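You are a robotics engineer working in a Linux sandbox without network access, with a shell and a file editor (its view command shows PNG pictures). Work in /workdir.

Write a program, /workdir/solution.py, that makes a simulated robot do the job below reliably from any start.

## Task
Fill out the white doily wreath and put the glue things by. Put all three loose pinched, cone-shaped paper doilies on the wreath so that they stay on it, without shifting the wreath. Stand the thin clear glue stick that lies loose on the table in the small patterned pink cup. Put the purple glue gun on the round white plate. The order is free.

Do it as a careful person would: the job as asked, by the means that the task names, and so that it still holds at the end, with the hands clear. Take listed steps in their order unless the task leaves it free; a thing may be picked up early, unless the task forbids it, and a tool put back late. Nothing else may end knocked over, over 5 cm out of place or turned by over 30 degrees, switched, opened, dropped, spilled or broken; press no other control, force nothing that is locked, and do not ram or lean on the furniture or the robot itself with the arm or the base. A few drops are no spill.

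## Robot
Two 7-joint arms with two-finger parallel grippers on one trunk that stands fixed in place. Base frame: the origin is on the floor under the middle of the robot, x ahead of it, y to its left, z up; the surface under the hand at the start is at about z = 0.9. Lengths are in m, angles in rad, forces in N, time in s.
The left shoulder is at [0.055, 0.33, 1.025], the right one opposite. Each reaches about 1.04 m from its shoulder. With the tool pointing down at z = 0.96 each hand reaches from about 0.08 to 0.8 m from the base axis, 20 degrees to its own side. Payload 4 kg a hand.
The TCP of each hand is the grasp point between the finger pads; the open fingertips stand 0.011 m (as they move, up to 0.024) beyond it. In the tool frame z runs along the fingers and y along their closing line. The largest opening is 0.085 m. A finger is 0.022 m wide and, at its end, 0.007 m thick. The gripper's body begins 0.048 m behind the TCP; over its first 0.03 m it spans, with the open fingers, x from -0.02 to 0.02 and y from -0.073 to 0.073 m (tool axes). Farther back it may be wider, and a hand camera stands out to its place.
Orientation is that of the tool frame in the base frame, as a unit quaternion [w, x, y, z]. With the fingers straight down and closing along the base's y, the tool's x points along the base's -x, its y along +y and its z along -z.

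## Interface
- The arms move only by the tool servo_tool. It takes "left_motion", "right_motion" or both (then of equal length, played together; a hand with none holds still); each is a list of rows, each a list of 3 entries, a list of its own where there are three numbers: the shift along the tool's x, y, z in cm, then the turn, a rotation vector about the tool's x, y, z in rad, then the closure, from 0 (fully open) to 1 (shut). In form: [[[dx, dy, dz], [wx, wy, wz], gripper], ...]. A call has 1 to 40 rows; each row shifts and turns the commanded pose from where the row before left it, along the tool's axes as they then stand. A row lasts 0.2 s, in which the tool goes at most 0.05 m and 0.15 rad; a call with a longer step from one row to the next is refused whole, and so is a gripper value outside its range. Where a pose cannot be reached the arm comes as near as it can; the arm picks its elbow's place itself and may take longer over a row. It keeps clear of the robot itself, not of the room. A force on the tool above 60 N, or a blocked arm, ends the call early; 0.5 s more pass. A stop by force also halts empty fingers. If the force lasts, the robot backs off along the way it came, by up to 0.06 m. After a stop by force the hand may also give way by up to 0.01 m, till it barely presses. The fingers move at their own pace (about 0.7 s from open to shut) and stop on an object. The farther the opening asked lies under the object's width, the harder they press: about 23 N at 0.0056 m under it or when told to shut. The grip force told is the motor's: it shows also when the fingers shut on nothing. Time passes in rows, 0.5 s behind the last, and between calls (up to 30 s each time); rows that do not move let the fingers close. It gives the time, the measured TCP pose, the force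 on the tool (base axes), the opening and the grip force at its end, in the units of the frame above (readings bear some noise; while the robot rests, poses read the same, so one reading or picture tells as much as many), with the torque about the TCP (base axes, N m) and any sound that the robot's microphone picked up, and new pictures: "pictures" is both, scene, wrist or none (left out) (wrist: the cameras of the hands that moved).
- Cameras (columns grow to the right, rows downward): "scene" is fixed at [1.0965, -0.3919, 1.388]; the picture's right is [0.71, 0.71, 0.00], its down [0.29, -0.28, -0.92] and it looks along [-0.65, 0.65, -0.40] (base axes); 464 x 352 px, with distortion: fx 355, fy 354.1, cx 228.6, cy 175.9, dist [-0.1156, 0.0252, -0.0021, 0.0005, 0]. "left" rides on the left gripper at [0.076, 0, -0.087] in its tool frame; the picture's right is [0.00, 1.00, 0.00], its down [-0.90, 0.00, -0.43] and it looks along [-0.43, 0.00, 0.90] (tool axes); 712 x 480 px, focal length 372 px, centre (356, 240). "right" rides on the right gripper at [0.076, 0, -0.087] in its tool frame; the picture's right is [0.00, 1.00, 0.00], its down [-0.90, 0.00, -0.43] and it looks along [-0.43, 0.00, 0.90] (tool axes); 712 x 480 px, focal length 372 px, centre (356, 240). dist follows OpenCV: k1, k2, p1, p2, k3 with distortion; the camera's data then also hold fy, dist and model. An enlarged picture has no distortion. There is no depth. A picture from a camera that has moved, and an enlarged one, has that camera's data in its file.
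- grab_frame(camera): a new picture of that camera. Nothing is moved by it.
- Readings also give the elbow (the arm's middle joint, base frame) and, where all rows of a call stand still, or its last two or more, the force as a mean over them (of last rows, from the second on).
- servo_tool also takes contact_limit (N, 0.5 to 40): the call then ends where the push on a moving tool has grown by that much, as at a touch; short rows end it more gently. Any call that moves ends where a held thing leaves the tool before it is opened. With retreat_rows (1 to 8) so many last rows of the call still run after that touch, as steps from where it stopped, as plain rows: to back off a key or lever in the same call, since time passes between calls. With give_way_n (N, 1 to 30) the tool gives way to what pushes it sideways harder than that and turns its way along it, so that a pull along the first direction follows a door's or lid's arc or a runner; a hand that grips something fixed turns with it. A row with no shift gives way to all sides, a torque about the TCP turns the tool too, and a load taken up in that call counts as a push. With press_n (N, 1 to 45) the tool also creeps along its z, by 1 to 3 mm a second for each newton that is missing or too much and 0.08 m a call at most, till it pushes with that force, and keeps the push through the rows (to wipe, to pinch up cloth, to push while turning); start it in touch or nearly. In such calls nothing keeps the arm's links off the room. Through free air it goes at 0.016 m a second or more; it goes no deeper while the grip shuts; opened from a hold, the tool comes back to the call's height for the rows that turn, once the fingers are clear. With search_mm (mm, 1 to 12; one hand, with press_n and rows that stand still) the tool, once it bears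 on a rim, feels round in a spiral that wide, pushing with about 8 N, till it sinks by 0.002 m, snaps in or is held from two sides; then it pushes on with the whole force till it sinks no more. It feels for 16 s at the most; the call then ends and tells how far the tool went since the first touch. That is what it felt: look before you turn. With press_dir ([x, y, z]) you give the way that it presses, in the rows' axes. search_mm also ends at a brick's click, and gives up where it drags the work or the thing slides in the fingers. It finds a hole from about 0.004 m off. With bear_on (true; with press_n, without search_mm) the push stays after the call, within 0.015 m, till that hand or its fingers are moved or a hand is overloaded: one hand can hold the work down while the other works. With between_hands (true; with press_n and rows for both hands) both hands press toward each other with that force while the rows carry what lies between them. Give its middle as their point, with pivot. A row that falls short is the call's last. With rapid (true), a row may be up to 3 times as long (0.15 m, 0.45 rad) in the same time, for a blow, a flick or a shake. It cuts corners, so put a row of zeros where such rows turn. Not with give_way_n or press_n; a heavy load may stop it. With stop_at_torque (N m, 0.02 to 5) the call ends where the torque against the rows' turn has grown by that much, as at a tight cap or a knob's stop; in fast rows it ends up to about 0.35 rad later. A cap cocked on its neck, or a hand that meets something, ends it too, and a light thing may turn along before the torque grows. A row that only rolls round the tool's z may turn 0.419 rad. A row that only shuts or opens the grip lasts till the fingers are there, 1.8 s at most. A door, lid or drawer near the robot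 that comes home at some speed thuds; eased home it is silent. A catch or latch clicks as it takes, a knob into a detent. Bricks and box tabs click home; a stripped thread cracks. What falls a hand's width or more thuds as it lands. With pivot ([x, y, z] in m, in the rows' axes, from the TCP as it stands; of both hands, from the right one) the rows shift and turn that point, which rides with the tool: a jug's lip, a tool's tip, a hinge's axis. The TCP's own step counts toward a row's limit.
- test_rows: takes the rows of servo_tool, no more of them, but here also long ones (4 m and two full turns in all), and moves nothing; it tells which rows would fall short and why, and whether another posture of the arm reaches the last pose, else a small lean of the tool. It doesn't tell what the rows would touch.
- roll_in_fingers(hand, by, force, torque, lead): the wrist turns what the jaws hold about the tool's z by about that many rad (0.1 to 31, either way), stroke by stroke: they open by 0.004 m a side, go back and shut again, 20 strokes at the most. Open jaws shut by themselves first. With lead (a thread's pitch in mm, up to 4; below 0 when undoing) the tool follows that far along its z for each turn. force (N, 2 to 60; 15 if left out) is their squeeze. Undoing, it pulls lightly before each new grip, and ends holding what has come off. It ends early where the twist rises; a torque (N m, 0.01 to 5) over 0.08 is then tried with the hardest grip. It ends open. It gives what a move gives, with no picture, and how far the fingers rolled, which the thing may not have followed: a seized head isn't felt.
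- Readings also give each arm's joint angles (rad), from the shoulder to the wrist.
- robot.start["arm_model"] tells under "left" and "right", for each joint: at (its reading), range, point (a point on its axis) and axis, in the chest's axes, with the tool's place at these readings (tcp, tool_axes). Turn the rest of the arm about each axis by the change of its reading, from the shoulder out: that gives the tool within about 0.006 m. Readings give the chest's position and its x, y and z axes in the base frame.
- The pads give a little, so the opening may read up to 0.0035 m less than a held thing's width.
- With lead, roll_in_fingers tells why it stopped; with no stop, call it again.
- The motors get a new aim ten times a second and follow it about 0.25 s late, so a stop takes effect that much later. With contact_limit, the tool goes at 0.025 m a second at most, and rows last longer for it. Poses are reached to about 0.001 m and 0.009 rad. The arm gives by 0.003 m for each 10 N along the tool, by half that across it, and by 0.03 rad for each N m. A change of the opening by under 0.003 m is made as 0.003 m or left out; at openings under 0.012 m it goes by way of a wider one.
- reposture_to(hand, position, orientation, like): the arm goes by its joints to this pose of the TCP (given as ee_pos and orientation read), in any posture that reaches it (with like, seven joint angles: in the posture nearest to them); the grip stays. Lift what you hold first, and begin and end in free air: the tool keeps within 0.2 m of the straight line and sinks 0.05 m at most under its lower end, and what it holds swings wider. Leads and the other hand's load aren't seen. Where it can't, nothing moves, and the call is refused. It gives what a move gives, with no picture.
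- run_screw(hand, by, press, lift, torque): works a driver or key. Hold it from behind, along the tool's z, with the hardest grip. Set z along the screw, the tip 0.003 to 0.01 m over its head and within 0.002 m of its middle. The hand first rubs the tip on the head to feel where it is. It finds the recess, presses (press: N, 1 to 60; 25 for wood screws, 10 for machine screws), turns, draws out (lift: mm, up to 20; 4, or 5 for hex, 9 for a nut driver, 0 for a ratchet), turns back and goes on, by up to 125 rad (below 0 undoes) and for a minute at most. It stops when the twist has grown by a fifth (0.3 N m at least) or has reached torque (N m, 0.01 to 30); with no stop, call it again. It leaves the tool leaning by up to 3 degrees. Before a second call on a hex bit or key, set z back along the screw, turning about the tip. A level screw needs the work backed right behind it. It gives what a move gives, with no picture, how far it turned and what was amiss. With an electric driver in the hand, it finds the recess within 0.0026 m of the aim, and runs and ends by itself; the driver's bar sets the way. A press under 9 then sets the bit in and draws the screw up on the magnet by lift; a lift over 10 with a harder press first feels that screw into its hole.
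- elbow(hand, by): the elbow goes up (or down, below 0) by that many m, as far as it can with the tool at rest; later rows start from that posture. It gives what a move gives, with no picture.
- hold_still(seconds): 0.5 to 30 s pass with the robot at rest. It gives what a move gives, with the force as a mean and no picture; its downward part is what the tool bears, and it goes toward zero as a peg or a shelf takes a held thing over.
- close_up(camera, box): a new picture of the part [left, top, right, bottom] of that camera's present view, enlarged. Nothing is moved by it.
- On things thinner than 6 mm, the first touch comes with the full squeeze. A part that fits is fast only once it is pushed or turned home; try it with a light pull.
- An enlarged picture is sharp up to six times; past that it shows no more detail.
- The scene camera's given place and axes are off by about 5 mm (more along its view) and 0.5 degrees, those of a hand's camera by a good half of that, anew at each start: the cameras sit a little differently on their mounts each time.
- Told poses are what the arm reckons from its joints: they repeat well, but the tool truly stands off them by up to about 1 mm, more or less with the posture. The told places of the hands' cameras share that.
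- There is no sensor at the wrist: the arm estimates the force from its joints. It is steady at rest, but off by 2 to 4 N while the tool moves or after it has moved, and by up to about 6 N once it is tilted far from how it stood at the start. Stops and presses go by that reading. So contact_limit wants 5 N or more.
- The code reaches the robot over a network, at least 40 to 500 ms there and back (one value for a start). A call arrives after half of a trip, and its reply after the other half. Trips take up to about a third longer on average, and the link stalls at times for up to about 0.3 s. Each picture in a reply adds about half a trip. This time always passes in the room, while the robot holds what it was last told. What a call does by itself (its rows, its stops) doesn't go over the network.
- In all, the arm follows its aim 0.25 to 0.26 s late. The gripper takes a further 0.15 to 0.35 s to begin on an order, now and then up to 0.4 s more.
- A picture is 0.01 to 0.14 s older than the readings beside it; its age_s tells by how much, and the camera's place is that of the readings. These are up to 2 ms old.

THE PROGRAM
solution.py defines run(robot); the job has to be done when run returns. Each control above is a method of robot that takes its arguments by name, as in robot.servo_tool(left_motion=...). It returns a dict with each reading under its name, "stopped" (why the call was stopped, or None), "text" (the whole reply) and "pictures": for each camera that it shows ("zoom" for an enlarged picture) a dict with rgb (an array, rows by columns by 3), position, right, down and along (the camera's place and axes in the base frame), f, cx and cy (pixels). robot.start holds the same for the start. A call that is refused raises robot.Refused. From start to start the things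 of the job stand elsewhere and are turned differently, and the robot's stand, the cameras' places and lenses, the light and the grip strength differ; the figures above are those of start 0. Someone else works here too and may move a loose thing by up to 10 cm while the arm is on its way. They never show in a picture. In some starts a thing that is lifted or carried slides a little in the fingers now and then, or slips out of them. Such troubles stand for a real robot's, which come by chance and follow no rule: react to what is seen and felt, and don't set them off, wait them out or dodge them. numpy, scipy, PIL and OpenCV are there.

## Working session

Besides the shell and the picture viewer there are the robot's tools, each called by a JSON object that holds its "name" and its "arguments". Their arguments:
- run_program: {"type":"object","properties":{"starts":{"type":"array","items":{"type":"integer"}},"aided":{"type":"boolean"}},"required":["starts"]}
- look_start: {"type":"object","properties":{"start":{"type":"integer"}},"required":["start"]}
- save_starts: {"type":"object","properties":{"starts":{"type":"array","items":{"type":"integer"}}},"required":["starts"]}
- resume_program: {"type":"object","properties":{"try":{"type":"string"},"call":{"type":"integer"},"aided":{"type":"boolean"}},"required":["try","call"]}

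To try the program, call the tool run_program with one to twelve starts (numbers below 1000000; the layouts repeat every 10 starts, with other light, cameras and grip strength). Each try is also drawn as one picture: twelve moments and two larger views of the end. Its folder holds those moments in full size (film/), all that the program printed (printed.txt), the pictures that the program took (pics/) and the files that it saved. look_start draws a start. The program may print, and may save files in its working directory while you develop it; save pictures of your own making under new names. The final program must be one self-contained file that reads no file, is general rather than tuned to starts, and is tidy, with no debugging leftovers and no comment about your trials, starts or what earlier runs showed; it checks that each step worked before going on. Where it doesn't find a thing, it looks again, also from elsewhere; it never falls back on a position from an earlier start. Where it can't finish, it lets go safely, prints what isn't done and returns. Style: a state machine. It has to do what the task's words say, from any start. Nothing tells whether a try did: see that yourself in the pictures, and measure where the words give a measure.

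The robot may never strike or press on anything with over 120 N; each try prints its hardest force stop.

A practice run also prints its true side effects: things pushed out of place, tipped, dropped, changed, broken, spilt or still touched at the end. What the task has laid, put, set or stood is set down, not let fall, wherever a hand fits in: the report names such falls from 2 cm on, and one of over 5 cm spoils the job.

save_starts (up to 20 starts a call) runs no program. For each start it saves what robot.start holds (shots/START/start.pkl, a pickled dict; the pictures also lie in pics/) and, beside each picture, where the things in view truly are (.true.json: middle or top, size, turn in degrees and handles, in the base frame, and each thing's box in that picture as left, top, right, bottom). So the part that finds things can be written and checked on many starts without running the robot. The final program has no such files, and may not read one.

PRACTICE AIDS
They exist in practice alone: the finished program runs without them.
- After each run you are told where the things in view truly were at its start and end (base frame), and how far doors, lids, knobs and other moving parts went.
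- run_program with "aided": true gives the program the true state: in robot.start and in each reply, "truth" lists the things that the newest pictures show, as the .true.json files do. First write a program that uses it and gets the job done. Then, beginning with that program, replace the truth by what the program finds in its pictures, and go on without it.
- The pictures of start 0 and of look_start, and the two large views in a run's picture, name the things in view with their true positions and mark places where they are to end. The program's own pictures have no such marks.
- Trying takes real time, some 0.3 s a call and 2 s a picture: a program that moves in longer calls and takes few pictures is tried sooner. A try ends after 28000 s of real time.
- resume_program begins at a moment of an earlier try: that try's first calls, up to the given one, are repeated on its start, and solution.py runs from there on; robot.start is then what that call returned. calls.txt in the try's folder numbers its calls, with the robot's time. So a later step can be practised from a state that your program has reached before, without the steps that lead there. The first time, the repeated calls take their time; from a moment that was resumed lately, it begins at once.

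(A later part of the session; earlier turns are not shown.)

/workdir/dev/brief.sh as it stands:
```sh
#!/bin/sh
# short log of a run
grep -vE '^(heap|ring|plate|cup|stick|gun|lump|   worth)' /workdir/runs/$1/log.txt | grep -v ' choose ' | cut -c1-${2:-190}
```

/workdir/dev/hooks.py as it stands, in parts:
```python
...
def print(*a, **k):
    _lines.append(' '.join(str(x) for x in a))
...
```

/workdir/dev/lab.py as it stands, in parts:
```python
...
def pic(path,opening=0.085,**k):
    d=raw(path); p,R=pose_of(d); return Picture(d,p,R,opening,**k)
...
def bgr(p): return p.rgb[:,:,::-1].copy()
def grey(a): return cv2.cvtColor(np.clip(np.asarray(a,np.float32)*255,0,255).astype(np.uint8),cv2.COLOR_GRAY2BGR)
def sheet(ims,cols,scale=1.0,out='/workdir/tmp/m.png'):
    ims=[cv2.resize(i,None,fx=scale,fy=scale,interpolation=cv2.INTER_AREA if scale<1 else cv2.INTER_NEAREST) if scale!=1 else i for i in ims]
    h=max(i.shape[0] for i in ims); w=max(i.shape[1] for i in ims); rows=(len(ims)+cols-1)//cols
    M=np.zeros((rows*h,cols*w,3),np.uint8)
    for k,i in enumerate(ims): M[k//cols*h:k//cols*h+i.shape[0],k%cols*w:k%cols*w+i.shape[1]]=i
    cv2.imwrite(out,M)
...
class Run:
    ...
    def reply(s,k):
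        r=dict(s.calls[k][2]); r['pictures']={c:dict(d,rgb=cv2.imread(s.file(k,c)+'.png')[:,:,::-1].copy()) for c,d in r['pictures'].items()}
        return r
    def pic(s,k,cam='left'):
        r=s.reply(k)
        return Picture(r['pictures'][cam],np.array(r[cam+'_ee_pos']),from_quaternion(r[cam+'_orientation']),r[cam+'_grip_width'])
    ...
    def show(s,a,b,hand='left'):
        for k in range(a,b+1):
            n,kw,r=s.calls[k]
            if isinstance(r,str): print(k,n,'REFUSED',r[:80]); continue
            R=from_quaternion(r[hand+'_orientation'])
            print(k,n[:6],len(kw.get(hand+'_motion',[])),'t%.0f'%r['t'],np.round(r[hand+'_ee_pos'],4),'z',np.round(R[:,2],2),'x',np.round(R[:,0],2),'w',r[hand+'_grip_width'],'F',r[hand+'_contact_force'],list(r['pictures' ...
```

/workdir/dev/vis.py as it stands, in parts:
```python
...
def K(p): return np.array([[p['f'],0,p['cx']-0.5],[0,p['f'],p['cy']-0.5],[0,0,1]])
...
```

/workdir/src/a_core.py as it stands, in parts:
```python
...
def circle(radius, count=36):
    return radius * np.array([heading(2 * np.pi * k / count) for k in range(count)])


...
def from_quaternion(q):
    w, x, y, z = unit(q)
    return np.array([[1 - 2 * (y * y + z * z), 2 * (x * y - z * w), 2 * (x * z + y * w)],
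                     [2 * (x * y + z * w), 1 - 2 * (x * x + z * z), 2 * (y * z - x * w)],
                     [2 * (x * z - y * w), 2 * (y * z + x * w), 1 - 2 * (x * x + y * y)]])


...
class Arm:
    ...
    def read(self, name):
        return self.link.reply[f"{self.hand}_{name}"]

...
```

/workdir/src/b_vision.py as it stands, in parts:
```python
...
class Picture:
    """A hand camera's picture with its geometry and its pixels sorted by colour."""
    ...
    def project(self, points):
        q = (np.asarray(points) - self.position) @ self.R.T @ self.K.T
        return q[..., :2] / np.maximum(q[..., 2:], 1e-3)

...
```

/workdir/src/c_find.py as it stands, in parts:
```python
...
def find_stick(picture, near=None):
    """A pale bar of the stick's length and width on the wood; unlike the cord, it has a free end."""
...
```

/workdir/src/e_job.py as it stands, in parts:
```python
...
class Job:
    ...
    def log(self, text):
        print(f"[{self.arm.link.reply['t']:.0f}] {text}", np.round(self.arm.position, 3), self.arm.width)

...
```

{"name": "run_program", "arguments": {"starts": [8,9,10,11,13,14], "aided": true}}

```text
start 8: the program ran to its end; ended at 417 s after 170 calls; force stops 0; side effects: none; picture: runs/012_start8/film.png
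truly, at the start (base frame, m): pinched doily middle [0.633, 0.048, 0.919], its own corners [[0.605, 0.024, 0.962], [0.608, 0.092, 0.921], [0.619, 0.102, 0.906], [0.598, 0.022, 0.954]], 33% lying open; doily wreath middle [0.643, 0.341, 0.958], turned 0.0 degrees; pinched doily middle [0.6, -0.055, 0.922], its own corners [[0.566, -0.006, 0.932], [0.584, -0.1, 0.942], [0.584, -0.108, 0.929], [0.57, -0.009, 0.942]], 24% lying open; pinched doily middle [0.758, 0.048, 0.917], its own corners [[0.787, 0.021, 0.951], [0.717, 0.015, 0.906], [0.706, 0.026, 0.913], [0.799, 0.02, 0.942]], 32% lying open; glue stick middle [0.244, 0.126, 0.903], turned 100.0 degrees; candle cup top [0.258, 0.009, 0.904], turned 60.0 degrees; hot glue gun middle [0.278, 0.328, 0.92], turned -40.0 degrees; side plate middle [0.43, 0.06, 0.91], turned 0.0 degrees; glue stick in the gun middle [0.275, 0.33, 0.969], slid to 0.0 (shut 0.0, open 0.036); glue gun trigger middle [0.273, 0.332, 0.925], slid to -0.0 (shut 0.0, open 0.008); small cup middle [0.258, 0.009, 0.935], turned 60.0 degrees; bare foam ring middle [0.35, -0.24, 0.913], turned 0.0 degrees
truly, at the end (base frame, m): pinched doily middle [0.655, 0.475, 1.002], its own corners [[0.656, 0.418, 1.011], [0.617, 0.487, 1.034], [0.617, 0.509, 1.03], [0.646, 0.421, 1.006]], 38% lying open; doily wreath middle [0.643, 0.341, 0.958], turned 0.0 degrees; pinched doily middle [0.538, 0.252, 1.011], its own corners [[0.491, 0.291, 1.012], [0.529, 0.203, 1.025], [0.535, 0.196, 1.013], [0.493, 0.289, 1.023]], 26% lying open; pinched doily middle [0.515, 0.449, 1.017], its own corners [[0.546, 0.433, 1.04], [0.506, 0.4, 0.998], [0.496, 0.399, 1.006], [0.556, 0.44, 1.038]], 26% lying open; glue stick middle [0.257, 0.006, 0.955], turned 102.0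 degrees; candle cup top [0.258, 0.009, 0.904], turned 60.0 degrees; hot glue gun middle [0.427, 0.06, 0.926], turned -42.0 degrees; side plate middle [0.43, 0.06, 0.91], turned 0.0 degrees; spare ribbon middle [0.405, -0.43, 0.9], its own corners [[0.584, -0.454, 0.9], [0.585, -0.416, 0.9], [0.226, -0.406, 0.9], [0.225, -0.444, 0.9]], 100% lying open; glue stick in the gun middle [0.424, 0.062, 0.975], slid to 0.0 (shut 0.0, open 0.036); glue drip tile middle [0.385, -0.53, 0.903], turned 0.0 degrees; coral ribbon spool middle [0.255, -0.535, 0.913], turned 30.0 degrees; bare foam ring middle [0.35, -0.24, 0.913], turned 0.0 degrees; glue gun trigger middle [0.422, 0.064, 0.931], slid to -0.0 (shut 0.0, open 0.008); wooden craft stick middle [0.54, -0.5, 0.901], turned -2.0 degrees; wooden craft stick middle [0.54, -0.527, 0.901], turned 0.0 degrees
truly, parts that move: glue stick in the gun slides from 0 (shut) to 36 (open) mm: 0 at the start, 0 to 0 on the way, 0 at the end; glue gun trigger slides from 0 (shut) to 8 (open) mm: -0 at the start, -0 to -0 on the way, -0 at the end
lift_stick: the fingers shut to 0.0000 m
lay_doily: the hand fell short of its pose
All done.
t 417.1 cpu 51

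start 9: the program ran to its end; ended at 390 s after 149 calls; force stops 0; side effects: none; picture: runs/012_start9/film.png
truly, at the start (base frame, m): pinched doily middle [0.683, 0.148, 0.919], its own corners [[0.655, 0.124, 0.962], [0.658, 0.192, 0.921], [0.669, 0.202, 0.906], [0.648, 0.122, 0.954]], 33% lying open; doily wreath middle [0.693, 0.441, 0.958], turned 0.0 degrees; pinched doily middle [0.65, 0.045, 0.922], its own corners [[0.616, 0.094, 0.932], [0.634, 0.0, 0.942], [0.634, -0.008, 0.929], [0.62, 0.091, 0.942]], 24% lying open; pinched doily middle [0.808, 0.148, 0.917], its own corners [[0.837, 0.121, 0.951], [0.767, 0.115, 0.906], [0.756, 0.126, 0.913], [0.849, 0.12, 0.942]], 32% lying open; glue stick middle [0.294, 0.226, 0.903], turned 100.0 degrees; candle cup top [0.286, 0.136, 0.904], turned 2.0 degrees; hot glue gun middle [0.328, 0.428, 0.92], turned -40.0 degrees; side plate middle [0.48, 0.16, 0.91], turned 0.0 degrees; glue stick in the gun middle [0.325, 0.43, 0.969], slid to 0.0 (shut 0.0, open 0.036); glue gun trigger middle [0.323, 0.432, 0.925], slid to -0.0 (shut 0.0, open 0.008); bare foam ring middle [0.4, -0.14, 0.913], turned 0.0 degrees; small cup middle [0.286, 0.136, 0.935], turned 2.0 degrees; spare ribbon middle [0.455, -0.33, 0.9], its own corners [[0.634, -0.354, 0.9], [0.635, -0.316, 0.9], [0.276, -0.306, 0.9], [0.275, -0.344, 0.9]], 100% lying open
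truly, at the end (base frame, m): pinched doily middle [0.557, 0.491, 0.998], its own corners [[0.553, 0.435, 0.999], [0.509, 0.501, 1.013], [0.511, 0.522, 1.013], [0.55, 0.436, 0.99]], 35% lying open; doily wreath middle [0.693, 0.441, 0.958], turned 0.0 degrees; pinched doily middle [0.695, 0.584, 1.012], its own corners [[0.66, 0.625, 1.038], [0.69, 0.535, 1.03], [0.687, 0.529, 1.016], [0.668, 0.622, 1.046]], 26% lying open; pinched doily middle [0.578, 0.34, 1.005], its own corners [[0.601, 0.358, 1.047], [0.529, 0.36, 1.01], [0.532, 0.37, 0.997], [0.602, 0.346, 1.053]], 27% lying open; glue stick middle [0.286, 0.133, 0.955], turned 158.0 degrees; candle cup top [0.286, 0.136, 0.904], turned 2.0 degrees; hot glue gun middle [0.481, 0.156, 0.926], turned -40.0 degrees; side plate middle [0.48, 0.16, 0.91], turned 0.0 degrees; glue stick in the gun middle [0.478, 0.158, 0.975], slid to 0.0 (shut 0.0, open 0.036); coral ribbon spool middle [0.305, -0.435, 0.913], turned 30.0 degrees; glue drip tile middle [0.435, -0.43, 0.903], turned 0.0 degrees; turquoise ribbon spool middle [0.305, -0.55, 0.921], turned 30.0 degrees; spare ribbon middle [0.455, -0.33, 0.9], its own corners [[0.634, -0.354, 0.9], [0.635, -0.316, 0.9], [0.276, -0.306, 0.9], [0.275, -0.344, 0.9]], 100% lying open; jar of pearl beads middle [0.51, -0.55, 0.935], turned 0.0 degrees; wooden craft stick middle [0.59, -0.427, 0.901], turned 0.0 degrees; wooden craft stick middle [0.59, -0.4, 0.901], turned -2.0 degrees
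truly, parts that move: glue stick in the gun slides from 0 (shut) to 36 (open) mm: 0 at the start, 0 to 0 on the way, 0 at the end; glue gun trigger slides from 0 (shut) to 8 (open) mm: -0 at the start, -0 to -0 on the way, -0 at the end
All done.
t 389.7 cpu 48

start 10: the program ran to its end; ended at 509 s after 189 calls; force stops 0; side effects: none; picture: runs/012_start10/film.png
truly, at the start (base frame, m): pinched doily middle [0.583, 0.048, 0.919], its own corners [[0.555, 0.024, 0.962], [0.558, 0.092, 0.921], [0.569, 0.102, 0.906], [0.548, 0.022, 0.954]], 33% lying open; doily wreath middle [0.593, 0.341, 0.958], turned 0.0 degrees; pinched doily middle [0.55, -0.055, 0.922], its own corners [[0.516, -0.006, 0.932], [0.534, -0.1, 0.942], [0.534, -0.108, 0.929], [0.52, -0.009, 0.942]], 24% lying open; pinched doily middle [0.708, 0.048, 0.917], its own corners [[0.737, 0.021, 0.951], [0.667, 0.015, 0.906], [0.656, 0.026, 0.913], [0.749, 0.02, 0.942]], 32% lying open; glue stick middle [0.194, 0.126, 0.903], turned 100.0 degrees; candle cup top [0.162, 0.011, 0.904], turned 5.0 degrees; hot glue gun middle [0.228, 0.328, 0.92], turned -40.0 degrees; side plate middle [0.38, 0.06, 0.91], turned 0.0 degrees; bare foam ring middle [0.3, -0.24, 0.913], turned 0.0 degrees; small cup middle [0.162, 0.011, 0.935], turned 5.0 degrees
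truly, at the end (base frame, m): pinched doily middle [0.533, 0.209, 1.001], its own corners [[0.519, 0.216, 1.056], [0.582, 0.201, 1.008], [0.587, 0.197, 0.986], [0.527, 0.227, 1.053]], 28% lying open; doily wreath middle [0.593, 0.341, 0.958], turned 0.0 degrees; pinched doily middle [0.444, 0.391, 0.996], its own corners [[0.42, 0.423, 1.041], [0.491, 0.368, 1.004], [0.488, 0.358, 1.0], [0.426, 0.431, 1.036]], 37% lying open; pinched doily middle [0.523, 0.495, 1.019], its own corners [[0.562, 0.464, 1.031], [0.479, 0.461, 1.014], [0.476, 0.465, 1.025], [0.573, 0.469, 1.018]], 28% lying open; glue stick middle [0.163, 0.01, 0.955], turned -134.0 degrees; candle cup top [0.162, 0.011, 0.904], turned 5.0 degrees; hot glue gun middle [0.381, 0.059, 0.926], turned -40.0 degrees; side plate middle [0.38, 0.06, 0.91], turned 0.0 degrees; spare ribbon middle [0.355, -0.43, 0.9], its own corners [[0.534, -0.454, 0.9], [0.535, -0.416, 0.9], [0.176, -0.406, 0.9], [0.175, -0.444, 0.9]], 100% lying open; glue drip tile middle [0.335, -0.53, 0.903], turned 0.0 degrees; glue stick in the gun middle [0.378, 0.061, 0.975], slid to 0.0 (shut 0.0, open 0.036); wooden craft stick middle [0.49, -0.5, 0.901], turned -2.0 degrees; wooden craft stick middle [0.49, -0.527, 0.901], turned 0.0 degrees; bare foam ring middle [0.3, -0.24, 0.913], turned 0.0 degrees; coral ribbon spool middle [0.205, -0.535, 0.913], turned 30.0 degrees; wooden craft stick middle [0.49, -0.554, 0.901], turned 2.0 degrees
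truly, parts that move: glue stick in the gun slides from 0 (shut) to 36 (open) mm: 0 at the start, 0 to 0 on the way, 0 at the end; glue gun trigger slides from 0 (shut) to 8 (open) mm: -0 at the start, -0 to -0 on the way, -0 at the end
All done.
t 509.1 cpu 59

start 11: the program ran to its end; ended at 404 s after 148 calls; force stops 0; side effects: none; picture: runs/012_start11/film.png
truly, at the start (base frame, m): pinched doily middle [0.583, 0.048, 0.919], its own corners [[0.555, 0.024, 0.962], [0.558, 0.092, 0.921], [0.569, 0.102, 0.906], [0.548, 0.022, 0.954]], 33% lying open; doily wreath middle [0.593, 0.341, 0.958], turned 0.0 degrees; pinched doily middle [0.55, -0.055, 0.922], its own corners [[0.516, -0.006, 0.932], [0.534, -0.1, 0.942], [0.534, -0.108, 0.929], [0.52, -0.009, 0.942]], 24% lying open; pinched doily middle [0.708, 0.048, 0.917], its own corners [[0.737, 0.021, 0.951], [0.667, 0.015, 0.906], [0.656, 0.026, 0.913], [0.749, 0.02, 0.942]], 32% lying open; glue stick middle [0.194, 0.126, 0.903], turned 100.0 degrees; candle cup top [0.166, -0.062, 0.904], turned -153.0 degrees; hot glue gun middle [0.228, 0.328, 0.92], turned -40.0 degrees; side plate middle [0.384, 0.01, 0.91], turned -178.0 degrees; glue stick in the gun middle [0.225, 0.33, 0.969], slid to 0.0 (shut 0.0, open 0.036); glue gun trigger middle [0.223, 0.332, 0.925], slid to -0.0 (shut 0.0, open 0.008); bare foam ring middle [0.3, -0.24, 0.913], turned 0.0 degrees; small cup middle [0.166, -0.062, 0.935], turned -153.0 degrees
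truly, at the end (base frame, m): pinched doily middle [0.593, 0.472, 1.003], its own corners [[0.585, 0.421, 1.026], [0.554, 0.496, 1.025], [0.558, 0.517, 1.016], [0.576, 0.422, 1.017]], 37% lying open; doily wreath middle [0.593, 0.341, 0.958], turned 0.0 degrees; pinched doily middle [0.561, 0.376, 0.969], its own corners [[0.589, 0.43, 0.977], [0.587, 0.332, 0.981], [0.576, 0.326, 0.99], [0.594, 0.425, 0.969]], 33% lying open; pinched doily middle [0.485, 0.403, 1.009], its own corners [[0.511, 0.433, 1.043], [0.517, 0.36, 1.002], [0.505, 0.35, 1.007], [0.514, 0.443, 1.034]], 33% lying open; glue stick middle [0.165, -0.066, 0.955], turned 1.0 degrees; candle cup top [0.166, -0.062, 0.904], turned -153.0 degrees; hot glue gun middle [0.384, 0.01, 0.926], turned -39.0 degrees; side plate middle [0.384, 0.01, 0.91], turned -178.0 degrees; spare ribbon middle [0.355, -0.43, 0.9], its own corners [[0.534, -0.454, 0.9], [0.535, -0.416, 0.9], [0.176, -0.406, 0.9], [0.175, -0.444, 0.9]], 100% lying open; glue drip tile middle [0.335, -0.53, 0.903], turned 0.0 degrees; wooden craft stick middle [0.49, -0.5, 0.901], turned -2.0 degrees; wooden craft stick middle [0.49, -0.527, 0.901], turned 0.0 degrees; bare foam ring middle [0.3, -0.24, 0.913], turned 0.0 degrees; coral ribbon spool middle [0.205, -0.535, 0.913], turned 30.0 degrees; wooden craft stick middle [0.49, -0.554, 0.901], turned 2.0 degrees; jar of pearl beads middle [0.41, -0.65, 0.935], turned 0.0 degrees
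truly, parts that move: glue stick in the gun slides from 0 (shut) to 36 (open) mm: 0 at the start, 0 to 0 on the way, 0 at the end; glue gun trigger slides from 0 (shut) to 8 (open) mm: -0 at the start, -0 to -0 on the way, -0 at the end
pick_doily: the fingers shut to 0.0000 m
All done.
t 403.6 cpu 46

start 13: the program ran to its end; ended at 430 s after 153 calls; force stops 0; side effects: none; picture: runs/012_start13/film.png
truly, at the start (base frame, m): pinched doily middle [0.633, 0.098, 0.919], its own corners [[0.605, 0.074, 0.962], [0.608, 0.142, 0.921], [0.619, 0.152, 0.906], [0.598, 0.072, 0.954]], 33% lying open; doily wreath middle [0.643, 0.391, 0.958], turned 0.0 degrees; pinched doily middle [0.6, -0.005, 0.922], its own corners [[0.566, 0.044, 0.932], [0.584, -0.05, 0.942], [0.584, -0.058, 0.929], [0.57, 0.041, 0.942]], 24% lying open; pinched doily middle [0.758, 0.098, 0.917], its own corners [[0.787, 0.071, 0.951], [0.717, 0.065, 0.906], [0.706, 0.076, 0.913], [0.799, 0.07, 0.942]], 32% lying open; glue stick middle [0.244, 0.176, 0.903], turned 100.0 degrees; candle cup top [0.248, 0.084, 0.904], turned -173.0 degrees; hot glue gun middle [0.278, 0.378, 0.92], turned -40.0 degrees; side plate middle [0.43, 0.11, 0.91], turned 0.0 degrees; glue stick in the gun middle [0.275, 0.38, 0.969], slid to 0.0 (shut 0.0, open 0.036); bare foam ring middle [0.35, -0.19, 0.913], turned 0.0 degrees; small cup middle [0.248, 0.084, 0.935], turned -173.0 degrees; spare ribbon middle [0.405, -0.38, 0.9], its own corners [[0.584, -0.404, 0.9], [0.585, -0.366, 0.9], [0.226, -0.356, 0.9], [0.225, -0.394, 0.9]], 100% lying open
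truly, at the end (base frame, m): pinched doily middle [0.647, 0.523, 1.002], its own corners [[0.636, 0.473, 1.027], [0.611, 0.551, 1.025], [0.616, 0.57, 1.015], [0.628, 0.474, 1.019]], 39% lying open; doily wreath middle [0.643, 0.391, 0.958], turned 0.0 degrees; pinched doily middle [0.526, 0.471, 1.01], its own corners [[0.507, 0.524, 1.032], [0.511, 0.428, 1.034], [0.505, 0.421, 1.021], [0.514, 0.52, 1.04]], 28% lying open; pinched doily middle [0.526, 0.284, 0.997], its own corners [[0.551, 0.249, 1.027], [0.475, 0.272, 1.005], [0.47, 0.289, 1.011], [0.552, 0.24, 1.014]], 35% lying open; glue stick middle [0.25, 0.084, 0.955], turned -145.0 degrees; candle cup top [0.248, 0.084, 0.904], turned -173.0 degrees; hot glue gun middle [0.431, 0.108, 0.926], turned -41.0 degrees; side plate middle [0.43, 0.11, 0.91], turned 0.0 degrees; glue stick in the gun middle [0.428, 0.11, 0.975], slid to 0.0 (shut 0.0, open 0.036); glue drip tile middle [0.385, -0.48, 0.903], turned 0.0 degrees; spare ribbon middle [0.405, -0.38, 0.9], its own corners [[0.584, -0.404, 0.9], [0.585, -0.366, 0.9], [0.226, -0.356, 0.9], [0.225, -0.394, 0.9]], 100% lying open; coral ribbon spool middle [0.255, -0.485, 0.913], turned 30.0 degrees; jar of pearl beads middle [0.46, -0.6, 0.935], turned 0.0 degrees; turquoise ribbon spool middle [0.255, -0.6, 0.921], turned 30.0 degrees; wooden craft stick middle [0.54, -0.45, 0.901], turned -2.0 degrees; wooden craft stick middle [0.54, -0.477, 0.901], turned 0.0 degrees
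truly, parts that move: glue stick in the gun slides from 0 (shut) to 36 (open) mm: 0 at the start, 0 to 0 on the way, 0 at the end; glue gun trigger slides from 0 (shut) to 8 (open) mm: -0 at the start, -0 to -0 on the way, -0 at the end
lay_doily: the hand fell short of its pose
All done.
t 429.4 cpu 44

start 14: the program ran to its end; ended at 207 s after 86 calls; force stops 0; side effects: none; picture: runs/012_start14/film.png
truly, at the start (base frame, m): pinched doily middle [0.583, 0.098, 0.919], its own corners [[0.555, 0.074, 0.962], [0.558, 0.142, 0.921], [0.569, 0.152, 0.906], [0.548, 0.072, 0.954]], 33% lying open; doily wreath middle [0.593, 0.391, 0.958], turned 0.0 degrees; pinched doily middle [0.55, -0.005, 0.922], its own corners [[0.516, 0.044, 0.932], [0.534, -0.05, 0.942], [0.534, -0.058, 0.929], [0.52, 0.041, 0.942]], 24% lying open; pinched doily middle [0.708, 0.098, 0.917], its own corners [[0.737, 0.071, 0.951], [0.667, 0.065, 0.906], [0.656, 0.076, 0.913], [0.749, 0.07, 0.942]], 32% lying open; glue stick middle [0.194, 0.176, 0.903], turned 100.0 degrees; candle cup top [0.21, 0.056, 0.904], turned 131.0 degrees; hot glue gun middle [0.228, 0.378, 0.92], turned -40.0 degrees; side plate middle [0.38, 0.11, 0.91], turned 0.0 degrees; small cup middle [0.21, 0.056, 0.935], turned 131.0 degrees; bare foam ring middle [0.3, -0.19, 0.913], turned 0.0 degrees
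truly, at the end (base frame, m): pinched doily middle [0.583, 0.098, 0.919], its own corners [[0.555, 0.074, 0.962], [0.558, 0.142, 0.921], [0.569, 0.152, 0.906], [0.548, 0.072, 0.954]], 33% lying open; doily wreath middle [0.593, 0.391, 0.958], turned 0.0 degrees; pinched doily middle [0.55, -0.005, 0.922], its own corners [[0.516, 0.044, 0.932], [0.534, -0.05, 0.942], [0.534, -0.058, 0.929], [0.52, 0.041, 0.942]], 24% lying open; pinched doily middle [0.708, 0.098, 0.917], its own corners [[0.737, 0.071, 0.951], [0.667, 0.065, 0.906], [0.656, 0.076, 0.913], [0.749, 0.07, 0.942]], 32% lying open; glue stick middle [0.277, 0.148, 0.904], turned 100.0 degrees; candle cup top [0.21, 0.056, 0.904], turned 131.0 degrees; hot glue gun middle [0.228, 0.378, 0.92], turned -40.0 degrees; side plate middle [0.38, 0.11, 0.91], turned 0.0 degrees; spare ribbon middle [0.355, -0.38, 0.9], its own corners [[0.534, -0.404, 0.9], [0.535, -0.366, 0.9], [0.176, -0.356, 0.9], [0.175, -0.394, 0.9]], 100% lying open; glue drip tile middle [0.335, -0.48, 0.903], turned 0.0 degrees; small cup middle [0.21, 0.056, 0.935], turned 131.0 degrees; jar of pearl beads middle [0.41, -0.6, 0.935], turned 0.0 degrees; wooden craft stick middle [0.49, -0.45, 0.901], turned -2.0 degrees; wooden craft stick middle [0.49, -0.477, 0.901], turned 0.0 degrees; coral ribbon spool middle [0.205, -0.485, 0.913], turned 30.0 degrees; wooden craft stick middle [0.49, -0.504, 0.901], turned 2.0 degrees
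truly, parts that move: glue stick in the gun slides from 0 (shut) to 36 (open) mm: 0 at the start, 0 to 0 on the way, 0 at the end; glue gun trigger slides from 0 (shut) to 8 (open) mm: -0 at the start, -0 to -0 on the way, -0 at the end
turn_stick: a thing is no longer where it was seen
turn_stick: a thing is no longer where it was seen
turn_stick: a thing is no longer where it was seen
turn_stick: a thing is no longer where it was seen
turn_stick: a thing is no longer where it was seen
turn_stick: a thing is no longer where it was seen
Traceback (most recent call last):
  File "solution.py", line 1520, in run
    Job(rec).run()
    ~~~~~~~~~~~~^^
  File "solution.py", line 1145, in run
    if DEBUG: self.log(state.__name__)
              ~~~~~~~~^^^^^^^^^^^^^^^^
  File "solution.py", line 1515, in _log2
    if text == 'choose' and (self.arm.link.reply['t'] > 750 or sum(not l.startswith(('[', ' ', 'stick ', 'cup ', 'plate ', 'gun ', 'heap', 'ring', 'lump', 'held', 'mount')) for l in _lines) > 5): raise TimeoutError('dev cap')
                                                                                                                                                                                                    ^^^^^^^^^^^^^^^^^^^^^^^^^^^^^
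TimeoutError: dev cap

t 207.2 cpu 30
```

```bash
cd /workdir; python3 tmp/v4.py 12 | sed 's/012_start//; s/  */ /g; s/rigid \[[^]]*\] now \[[^]]*\] //; s/(rigid [^)]*) //'; for s in 8 13; do sh dev/brief.sh 012_start$s 190 | grep -B6 'fell short' | grep 'plan\|lay_d' | sed 's/  */ /g'; done; echo; sh dev/brief.sh 012_start11 170 | sed -n '/shut to/,/look_at_gun/p' | sed 's/  */ /g';  sh dev/brief.sh 012_start11 190 | grep -B10 'shut to' | sed 's/  */ /g'; sh dev/brief.sh 012_start8 170 | grep -B5 'shut to'; grep 'still\|^stick \[0.2[678]' runs/012_start14/log.txt | cut -c1-90 | head -14
```

```text
10 65 low -0.063 -0.062 tcpz 1.098 r: rigid 0.159 held 0.170 set 0.159 end 0.130 z 1.019 1.003 yaw 0.0
10 82 low -0.063 -0.033 tcpz 1.090 r: rigid 0.074 held 0.072 set 0.077 end 0.052 z 1.008 0.971 yaw 0.0
10 105 low -0.063 -0.044 tcpz 1.078 r: rigid 0.114 held 0.113 set 0.146 end 0.136 z 1.017 1.009 yaw 0.0
10 122 low -0.057 -0.044 tcpz 1.101 r: rigid 0.113 held 0.117 set 0.120 end 0.145 z 1.025 1.001 yaw 0.0
10 139 low -0.058 -0.077 tcpz 1.144 r: rigid 0.174 held 0.181 set 0.199 end 0.169 z 1.062 1.019 yaw 0.0
10 156 low -0.058 -0.042 tcpz 1.103 r: rigid 0.155 held 0.152 set 0.155 end 0.157 z 1.021 0.996 yaw 0.0
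11 65 low -0.066 -0.082 tcpz 1.102 r: rigid 0.166 held 0.157 set 0.145 end 0.131 z 1.018 1.003 yaw 0.0
11 82 low -0.060 -0.032 tcpz 1.093 r: rigid 0.072 held 0.070 set 0.073 end 0.047 z 1.013 0.969 yaw 0.0
11 115 low -0.086 -0.107 tcpz 1.126 r: rigid 0.154 held 0.139 set 0.121 end 0.125 z 1.013 1.009 yaw 0.0
13 66 low -0.067 -0.084 tcpz 1.103 r: rigid 0.158 held 0.155 set 0.149 end 0.132 z 1.014 1.002 yaw 0.0
13 83 low -0.057 -0.027 tcpz 1.087 r: rigid 0.149 held 0.145 set 0.143 end 0.142 z 1.009 1.010 yaw 0.0
13 100 low -0.068 -0.089 tcpz 1.121 r: rigid 0.095 held 0.099 set 0.326 end 0.328 z 0.932 0.918 yaw 0.0
13 120 low -0.077 -0.075 tcpz 1.088 r: rigid 0.163 held 0.158 set 0.151 end 0.159 z 1.004 0.997 yaw 0.0
8 82 low -0.065 -0.085 tcpz 1.109 r: rigid 0.145 held 0.139 set 0.138 end 0.135 z 1.018 1.002 yaw 0.0
8 99 low -0.060 -0.031 tcpz 1.083 r: rigid 0.075 held 0.073 set 0.077 end 0.050 z 1.008 0.979 yaw 0.0
8 116 low -0.101 -0.115 tcpz 1.110 r: rigid 0.154 held 0.169 set 0.166 end 0.167 z 1.026 1.017 yaw 0.0
8 133 low -0.047 -0.024 tcpz 1.093 r: rigid 0.137 held 0.133 set 0.127 end 0.138 z 1.040 1.011 yaw 0.0
9 65 low -0.061 -0.031 tcpz 1.097 r: rigid 0.141 held 0.141 set 0.141 end 0.143 z 1.016 1.012 yaw 0.0
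9 82 low -0.038 -0.038 tcpz 1.083 r: rigid 0.146 held 0.142 set 0.140 end 0.145 z 1.013 0.998 yaw 0.0
9 99 low -0.081 -0.107 tcpz 1.108 r: rigid 0.096 held 0.067 set 0.070 end 0.048 z 1.010 0.962 yaw 0.0
9 116 low -0.067 -0.052 tcpz 1.097 r: rigid 0.181 held 0.179 set 0.157 end 0.153 z 1.017 1.005 yaw 0.0
[330] #133 lay_doily [0.623 0.345 1.06 ] 0.0016
lay_doily: the hand fell short of its pose
 plan [0.759 0.102 0.9 ] [0.774 0.113 0.968] [ 0.5 0.866 -0. ] [ 0.433 -0.25 -0.866] 0.042 score -1.8 az -140 lift 0.088 turn -60 across 0.004
[275] #100 lay_doily [0.773 0.114 1.027] 0.0017
lay_doily: the hand fell short of its pose

pick_doily: the fingers shut to 0.0000 m
[269] #98 recover [0.732 0.046 0.992] 0.0
[286] #102 look_at_doilies [0.234 0.198 1.236] 0.0424
 on wreath 1542 614 [-0.01 0.094 0.118]
 on wreath 230 115 [-0.025 0.182 0.121]
 on wreath 115 103 [-0.053 0.014 0.086]
 on wreath 10 8 [0.078 0.077 0.102]
 plan [0.71 0.052 0.9 ] [0.729 0.056 0.991] [ 0. -1. 0.] [ 0.5 0. -0.866] 0.042 score -2.9 az 150 lift 0.095 turn 40 across 0.006
[305] #111 pick_doily [0.692 0.028 1.087] 0.0853
 still 1.0
 still 1.0
[317] #115 lay_doily [0.73 0.056 1.05 ] 0.0011
 still 1.0
[331] #119 look_at_doilies [0.455 0.406 1.147] 0.0343
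 on wreath 2347 615 [-0.009 0.091 0.124]
 on wreath 780 380 [-0.123 0.059 0.104]
 on wreath 225 152 [-0.021 0.181 0.119]
 on wreath 73 50 [-0.039 0.004 0.1 ]
[337] #122 look_at_gun [0.385 0.316 1.333] 0.0853
 still 1.0
[236] #86 look_at_doilies [0.489 0.359 1.114] 0.0343
 on wreath 1419 559 [-0.008 0.096 0.116]
 on wreath 234 138 [-0.05 0.013 0.086]
 on wreath 95 92 [-0.029 0.182 0.119]
 on wreath 3 3 [0.091 0.057 0.103]
 plan [0.71 0.051 0.9 ] [0.732 0.047 0.992] [0.966 0.259 0. ] [ 0.183 -0.683 -0.707] 0.042 score -3.6 az 150 lift 0.097 turn 80 across 0.004
[256] #95 pick_doily [0.696 0.022 1.087] 0.0853
 still 0.98854041013269
 still 0.9921592279855247
pick_doily: the fingers shut to 0.0000 m
   call 35 stopped: stopped in row 4 (left hand): the arm was blocked (upper arm on something outside); the commanded pose is now 
   call 36 stopped: stopped in row 5 (left hand): the arm was blocked (upper arm on something outside); the commanded pose is now 
   call 37 stopped: stopped in row 12 (left hand): the arm was blocked (upper arm on something outside); the commanded pose is now
   still 1.0
   call 39 stopped: stopped in row 1 (left hand): the arm was blocked (upper arm on something outside); the commanded pose is now 
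lift_stick: the fingers shut to 0.0000 m
   still 1.0
   still 0.0
stick [0.269 0.194 0.903] 102.55944532841735 0.6231915950775146 0.0055 0.886633 [np.False_
stick [0.289 0.1   0.903] 104.27831871380982 0.3702678680419922 0.0135 1.0 [np.False_, np.
stick [0.278 0.146 0.903] 98.5487407625016 0.6484411358833313 0.008 1.0 [np.False_, np.Tru
stick [0.27  0.196 0.903] 97.97578296737078 0.6565992832183838 0.0055 0.8486495 [np.False_
stick [0.271 0.195 0.903] 97.97578296737078 0.6704532504081726 0.006 0.9277621 [np.False_,
   still 0.6363636363636364
stick [0.268 0.195 0.903] 102.55944532841735 0.6239705085754395 0.005 0.90546167 [np.False
stick [0.27  0.196 0.903] 97.97578296737078 0.6671831011772156 0.005 0.82467365 [np.False_
stick [0.287 0.098 0.903] 100.26761414789407 0.36989137530326843 0.0135 1.0 [np.False_, np
stick [0.27  0.195 0.903] 98.5487407625016 0.6092274188995361 0.006 0.81445897 [np.False_,
stick [0.27  0.196 0.903] 97.97578296737078 0.6744489669799805 0.006 0.87803936 [np.False_
   still 0.6666666666666666
```

```bash
cd /workdir && rm -f tmp/m.png && cat >> dev/lab.py <<'E'
import re
def marks(r,w): return [int(re.search(r'#(\d+)',l)[1]) for l in open(r.dir+'/log.txt').read().splitlines() if '] #' in l and w in l]
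def _pic(s,k,cam='left'):
    if not hasattr(s,'mount'):
        m=[l for l in open(s.dir+'/log.txt') if l.startswith('mount')]
        s.mount=np.array(m[0].split('[')[1].split(']')[0].split(),float) if m else np.zeros(3)
    r=s.reply(k)
    return Picture(r['pictures'][cam],np.array(r[cam+'_ee_pos']),from_quaternion(r[cam+'_orientation']),r[cam+'_grip_width'],s.mount*(cam=='left'))
Run.pic=_pic
E
cat > tmp/v13.py <<'E'
exec(open('/workdir/dev/lab.py').read())
r=Run('012_start14'); K=marks(r,'turn_stick'); R_=marks(r,'recover'); print(K,R_); k=K[2]; r.show(k,R_[2])
st=find_stick(r.pic(k-2)); print(st.centre,st.along)
ims=[bgr(r.pic(k-2))]
for j in range(k+1,R_[2]+1):
    if 'left' in r.calls[j][2]['pictures']:
        p=r.pic(j); im=bgr(p)
        for u,v in p.project(st.points).astype(int): cv2.circle(im,(int(u),int(v)),1,(0,0,255),-1)
        ims+=[im,grey(p.paleness*p.valid)]
sheet(ims[:1]+ims[-3:],2,0.8)
E
python3 tmp/v13.py
```

```text
[17, 36, 52, 62, 72, 82] [21, 37, 53, 63, 73, 83]
52 servo_ 2 t126 [0.2188 0.2017 1.0961] z [ 0.21 -0.15 -0.97] x [ 0.81 -0.53  0.26] w 0.0847 F [1.1, -2.0, 0.9] ['left']  
53 servo_ 12 t131 [0.2687 0.2082 0.9642] z [-0. -0. -1.] x [ 0.14 -0.99 -0.  ] w 0.0304 F [0.7, -2.8, 1.0] ['left']  
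[0.2698 0.1962 0.9   ] [-0.1388  0.9903  0.    ]
```

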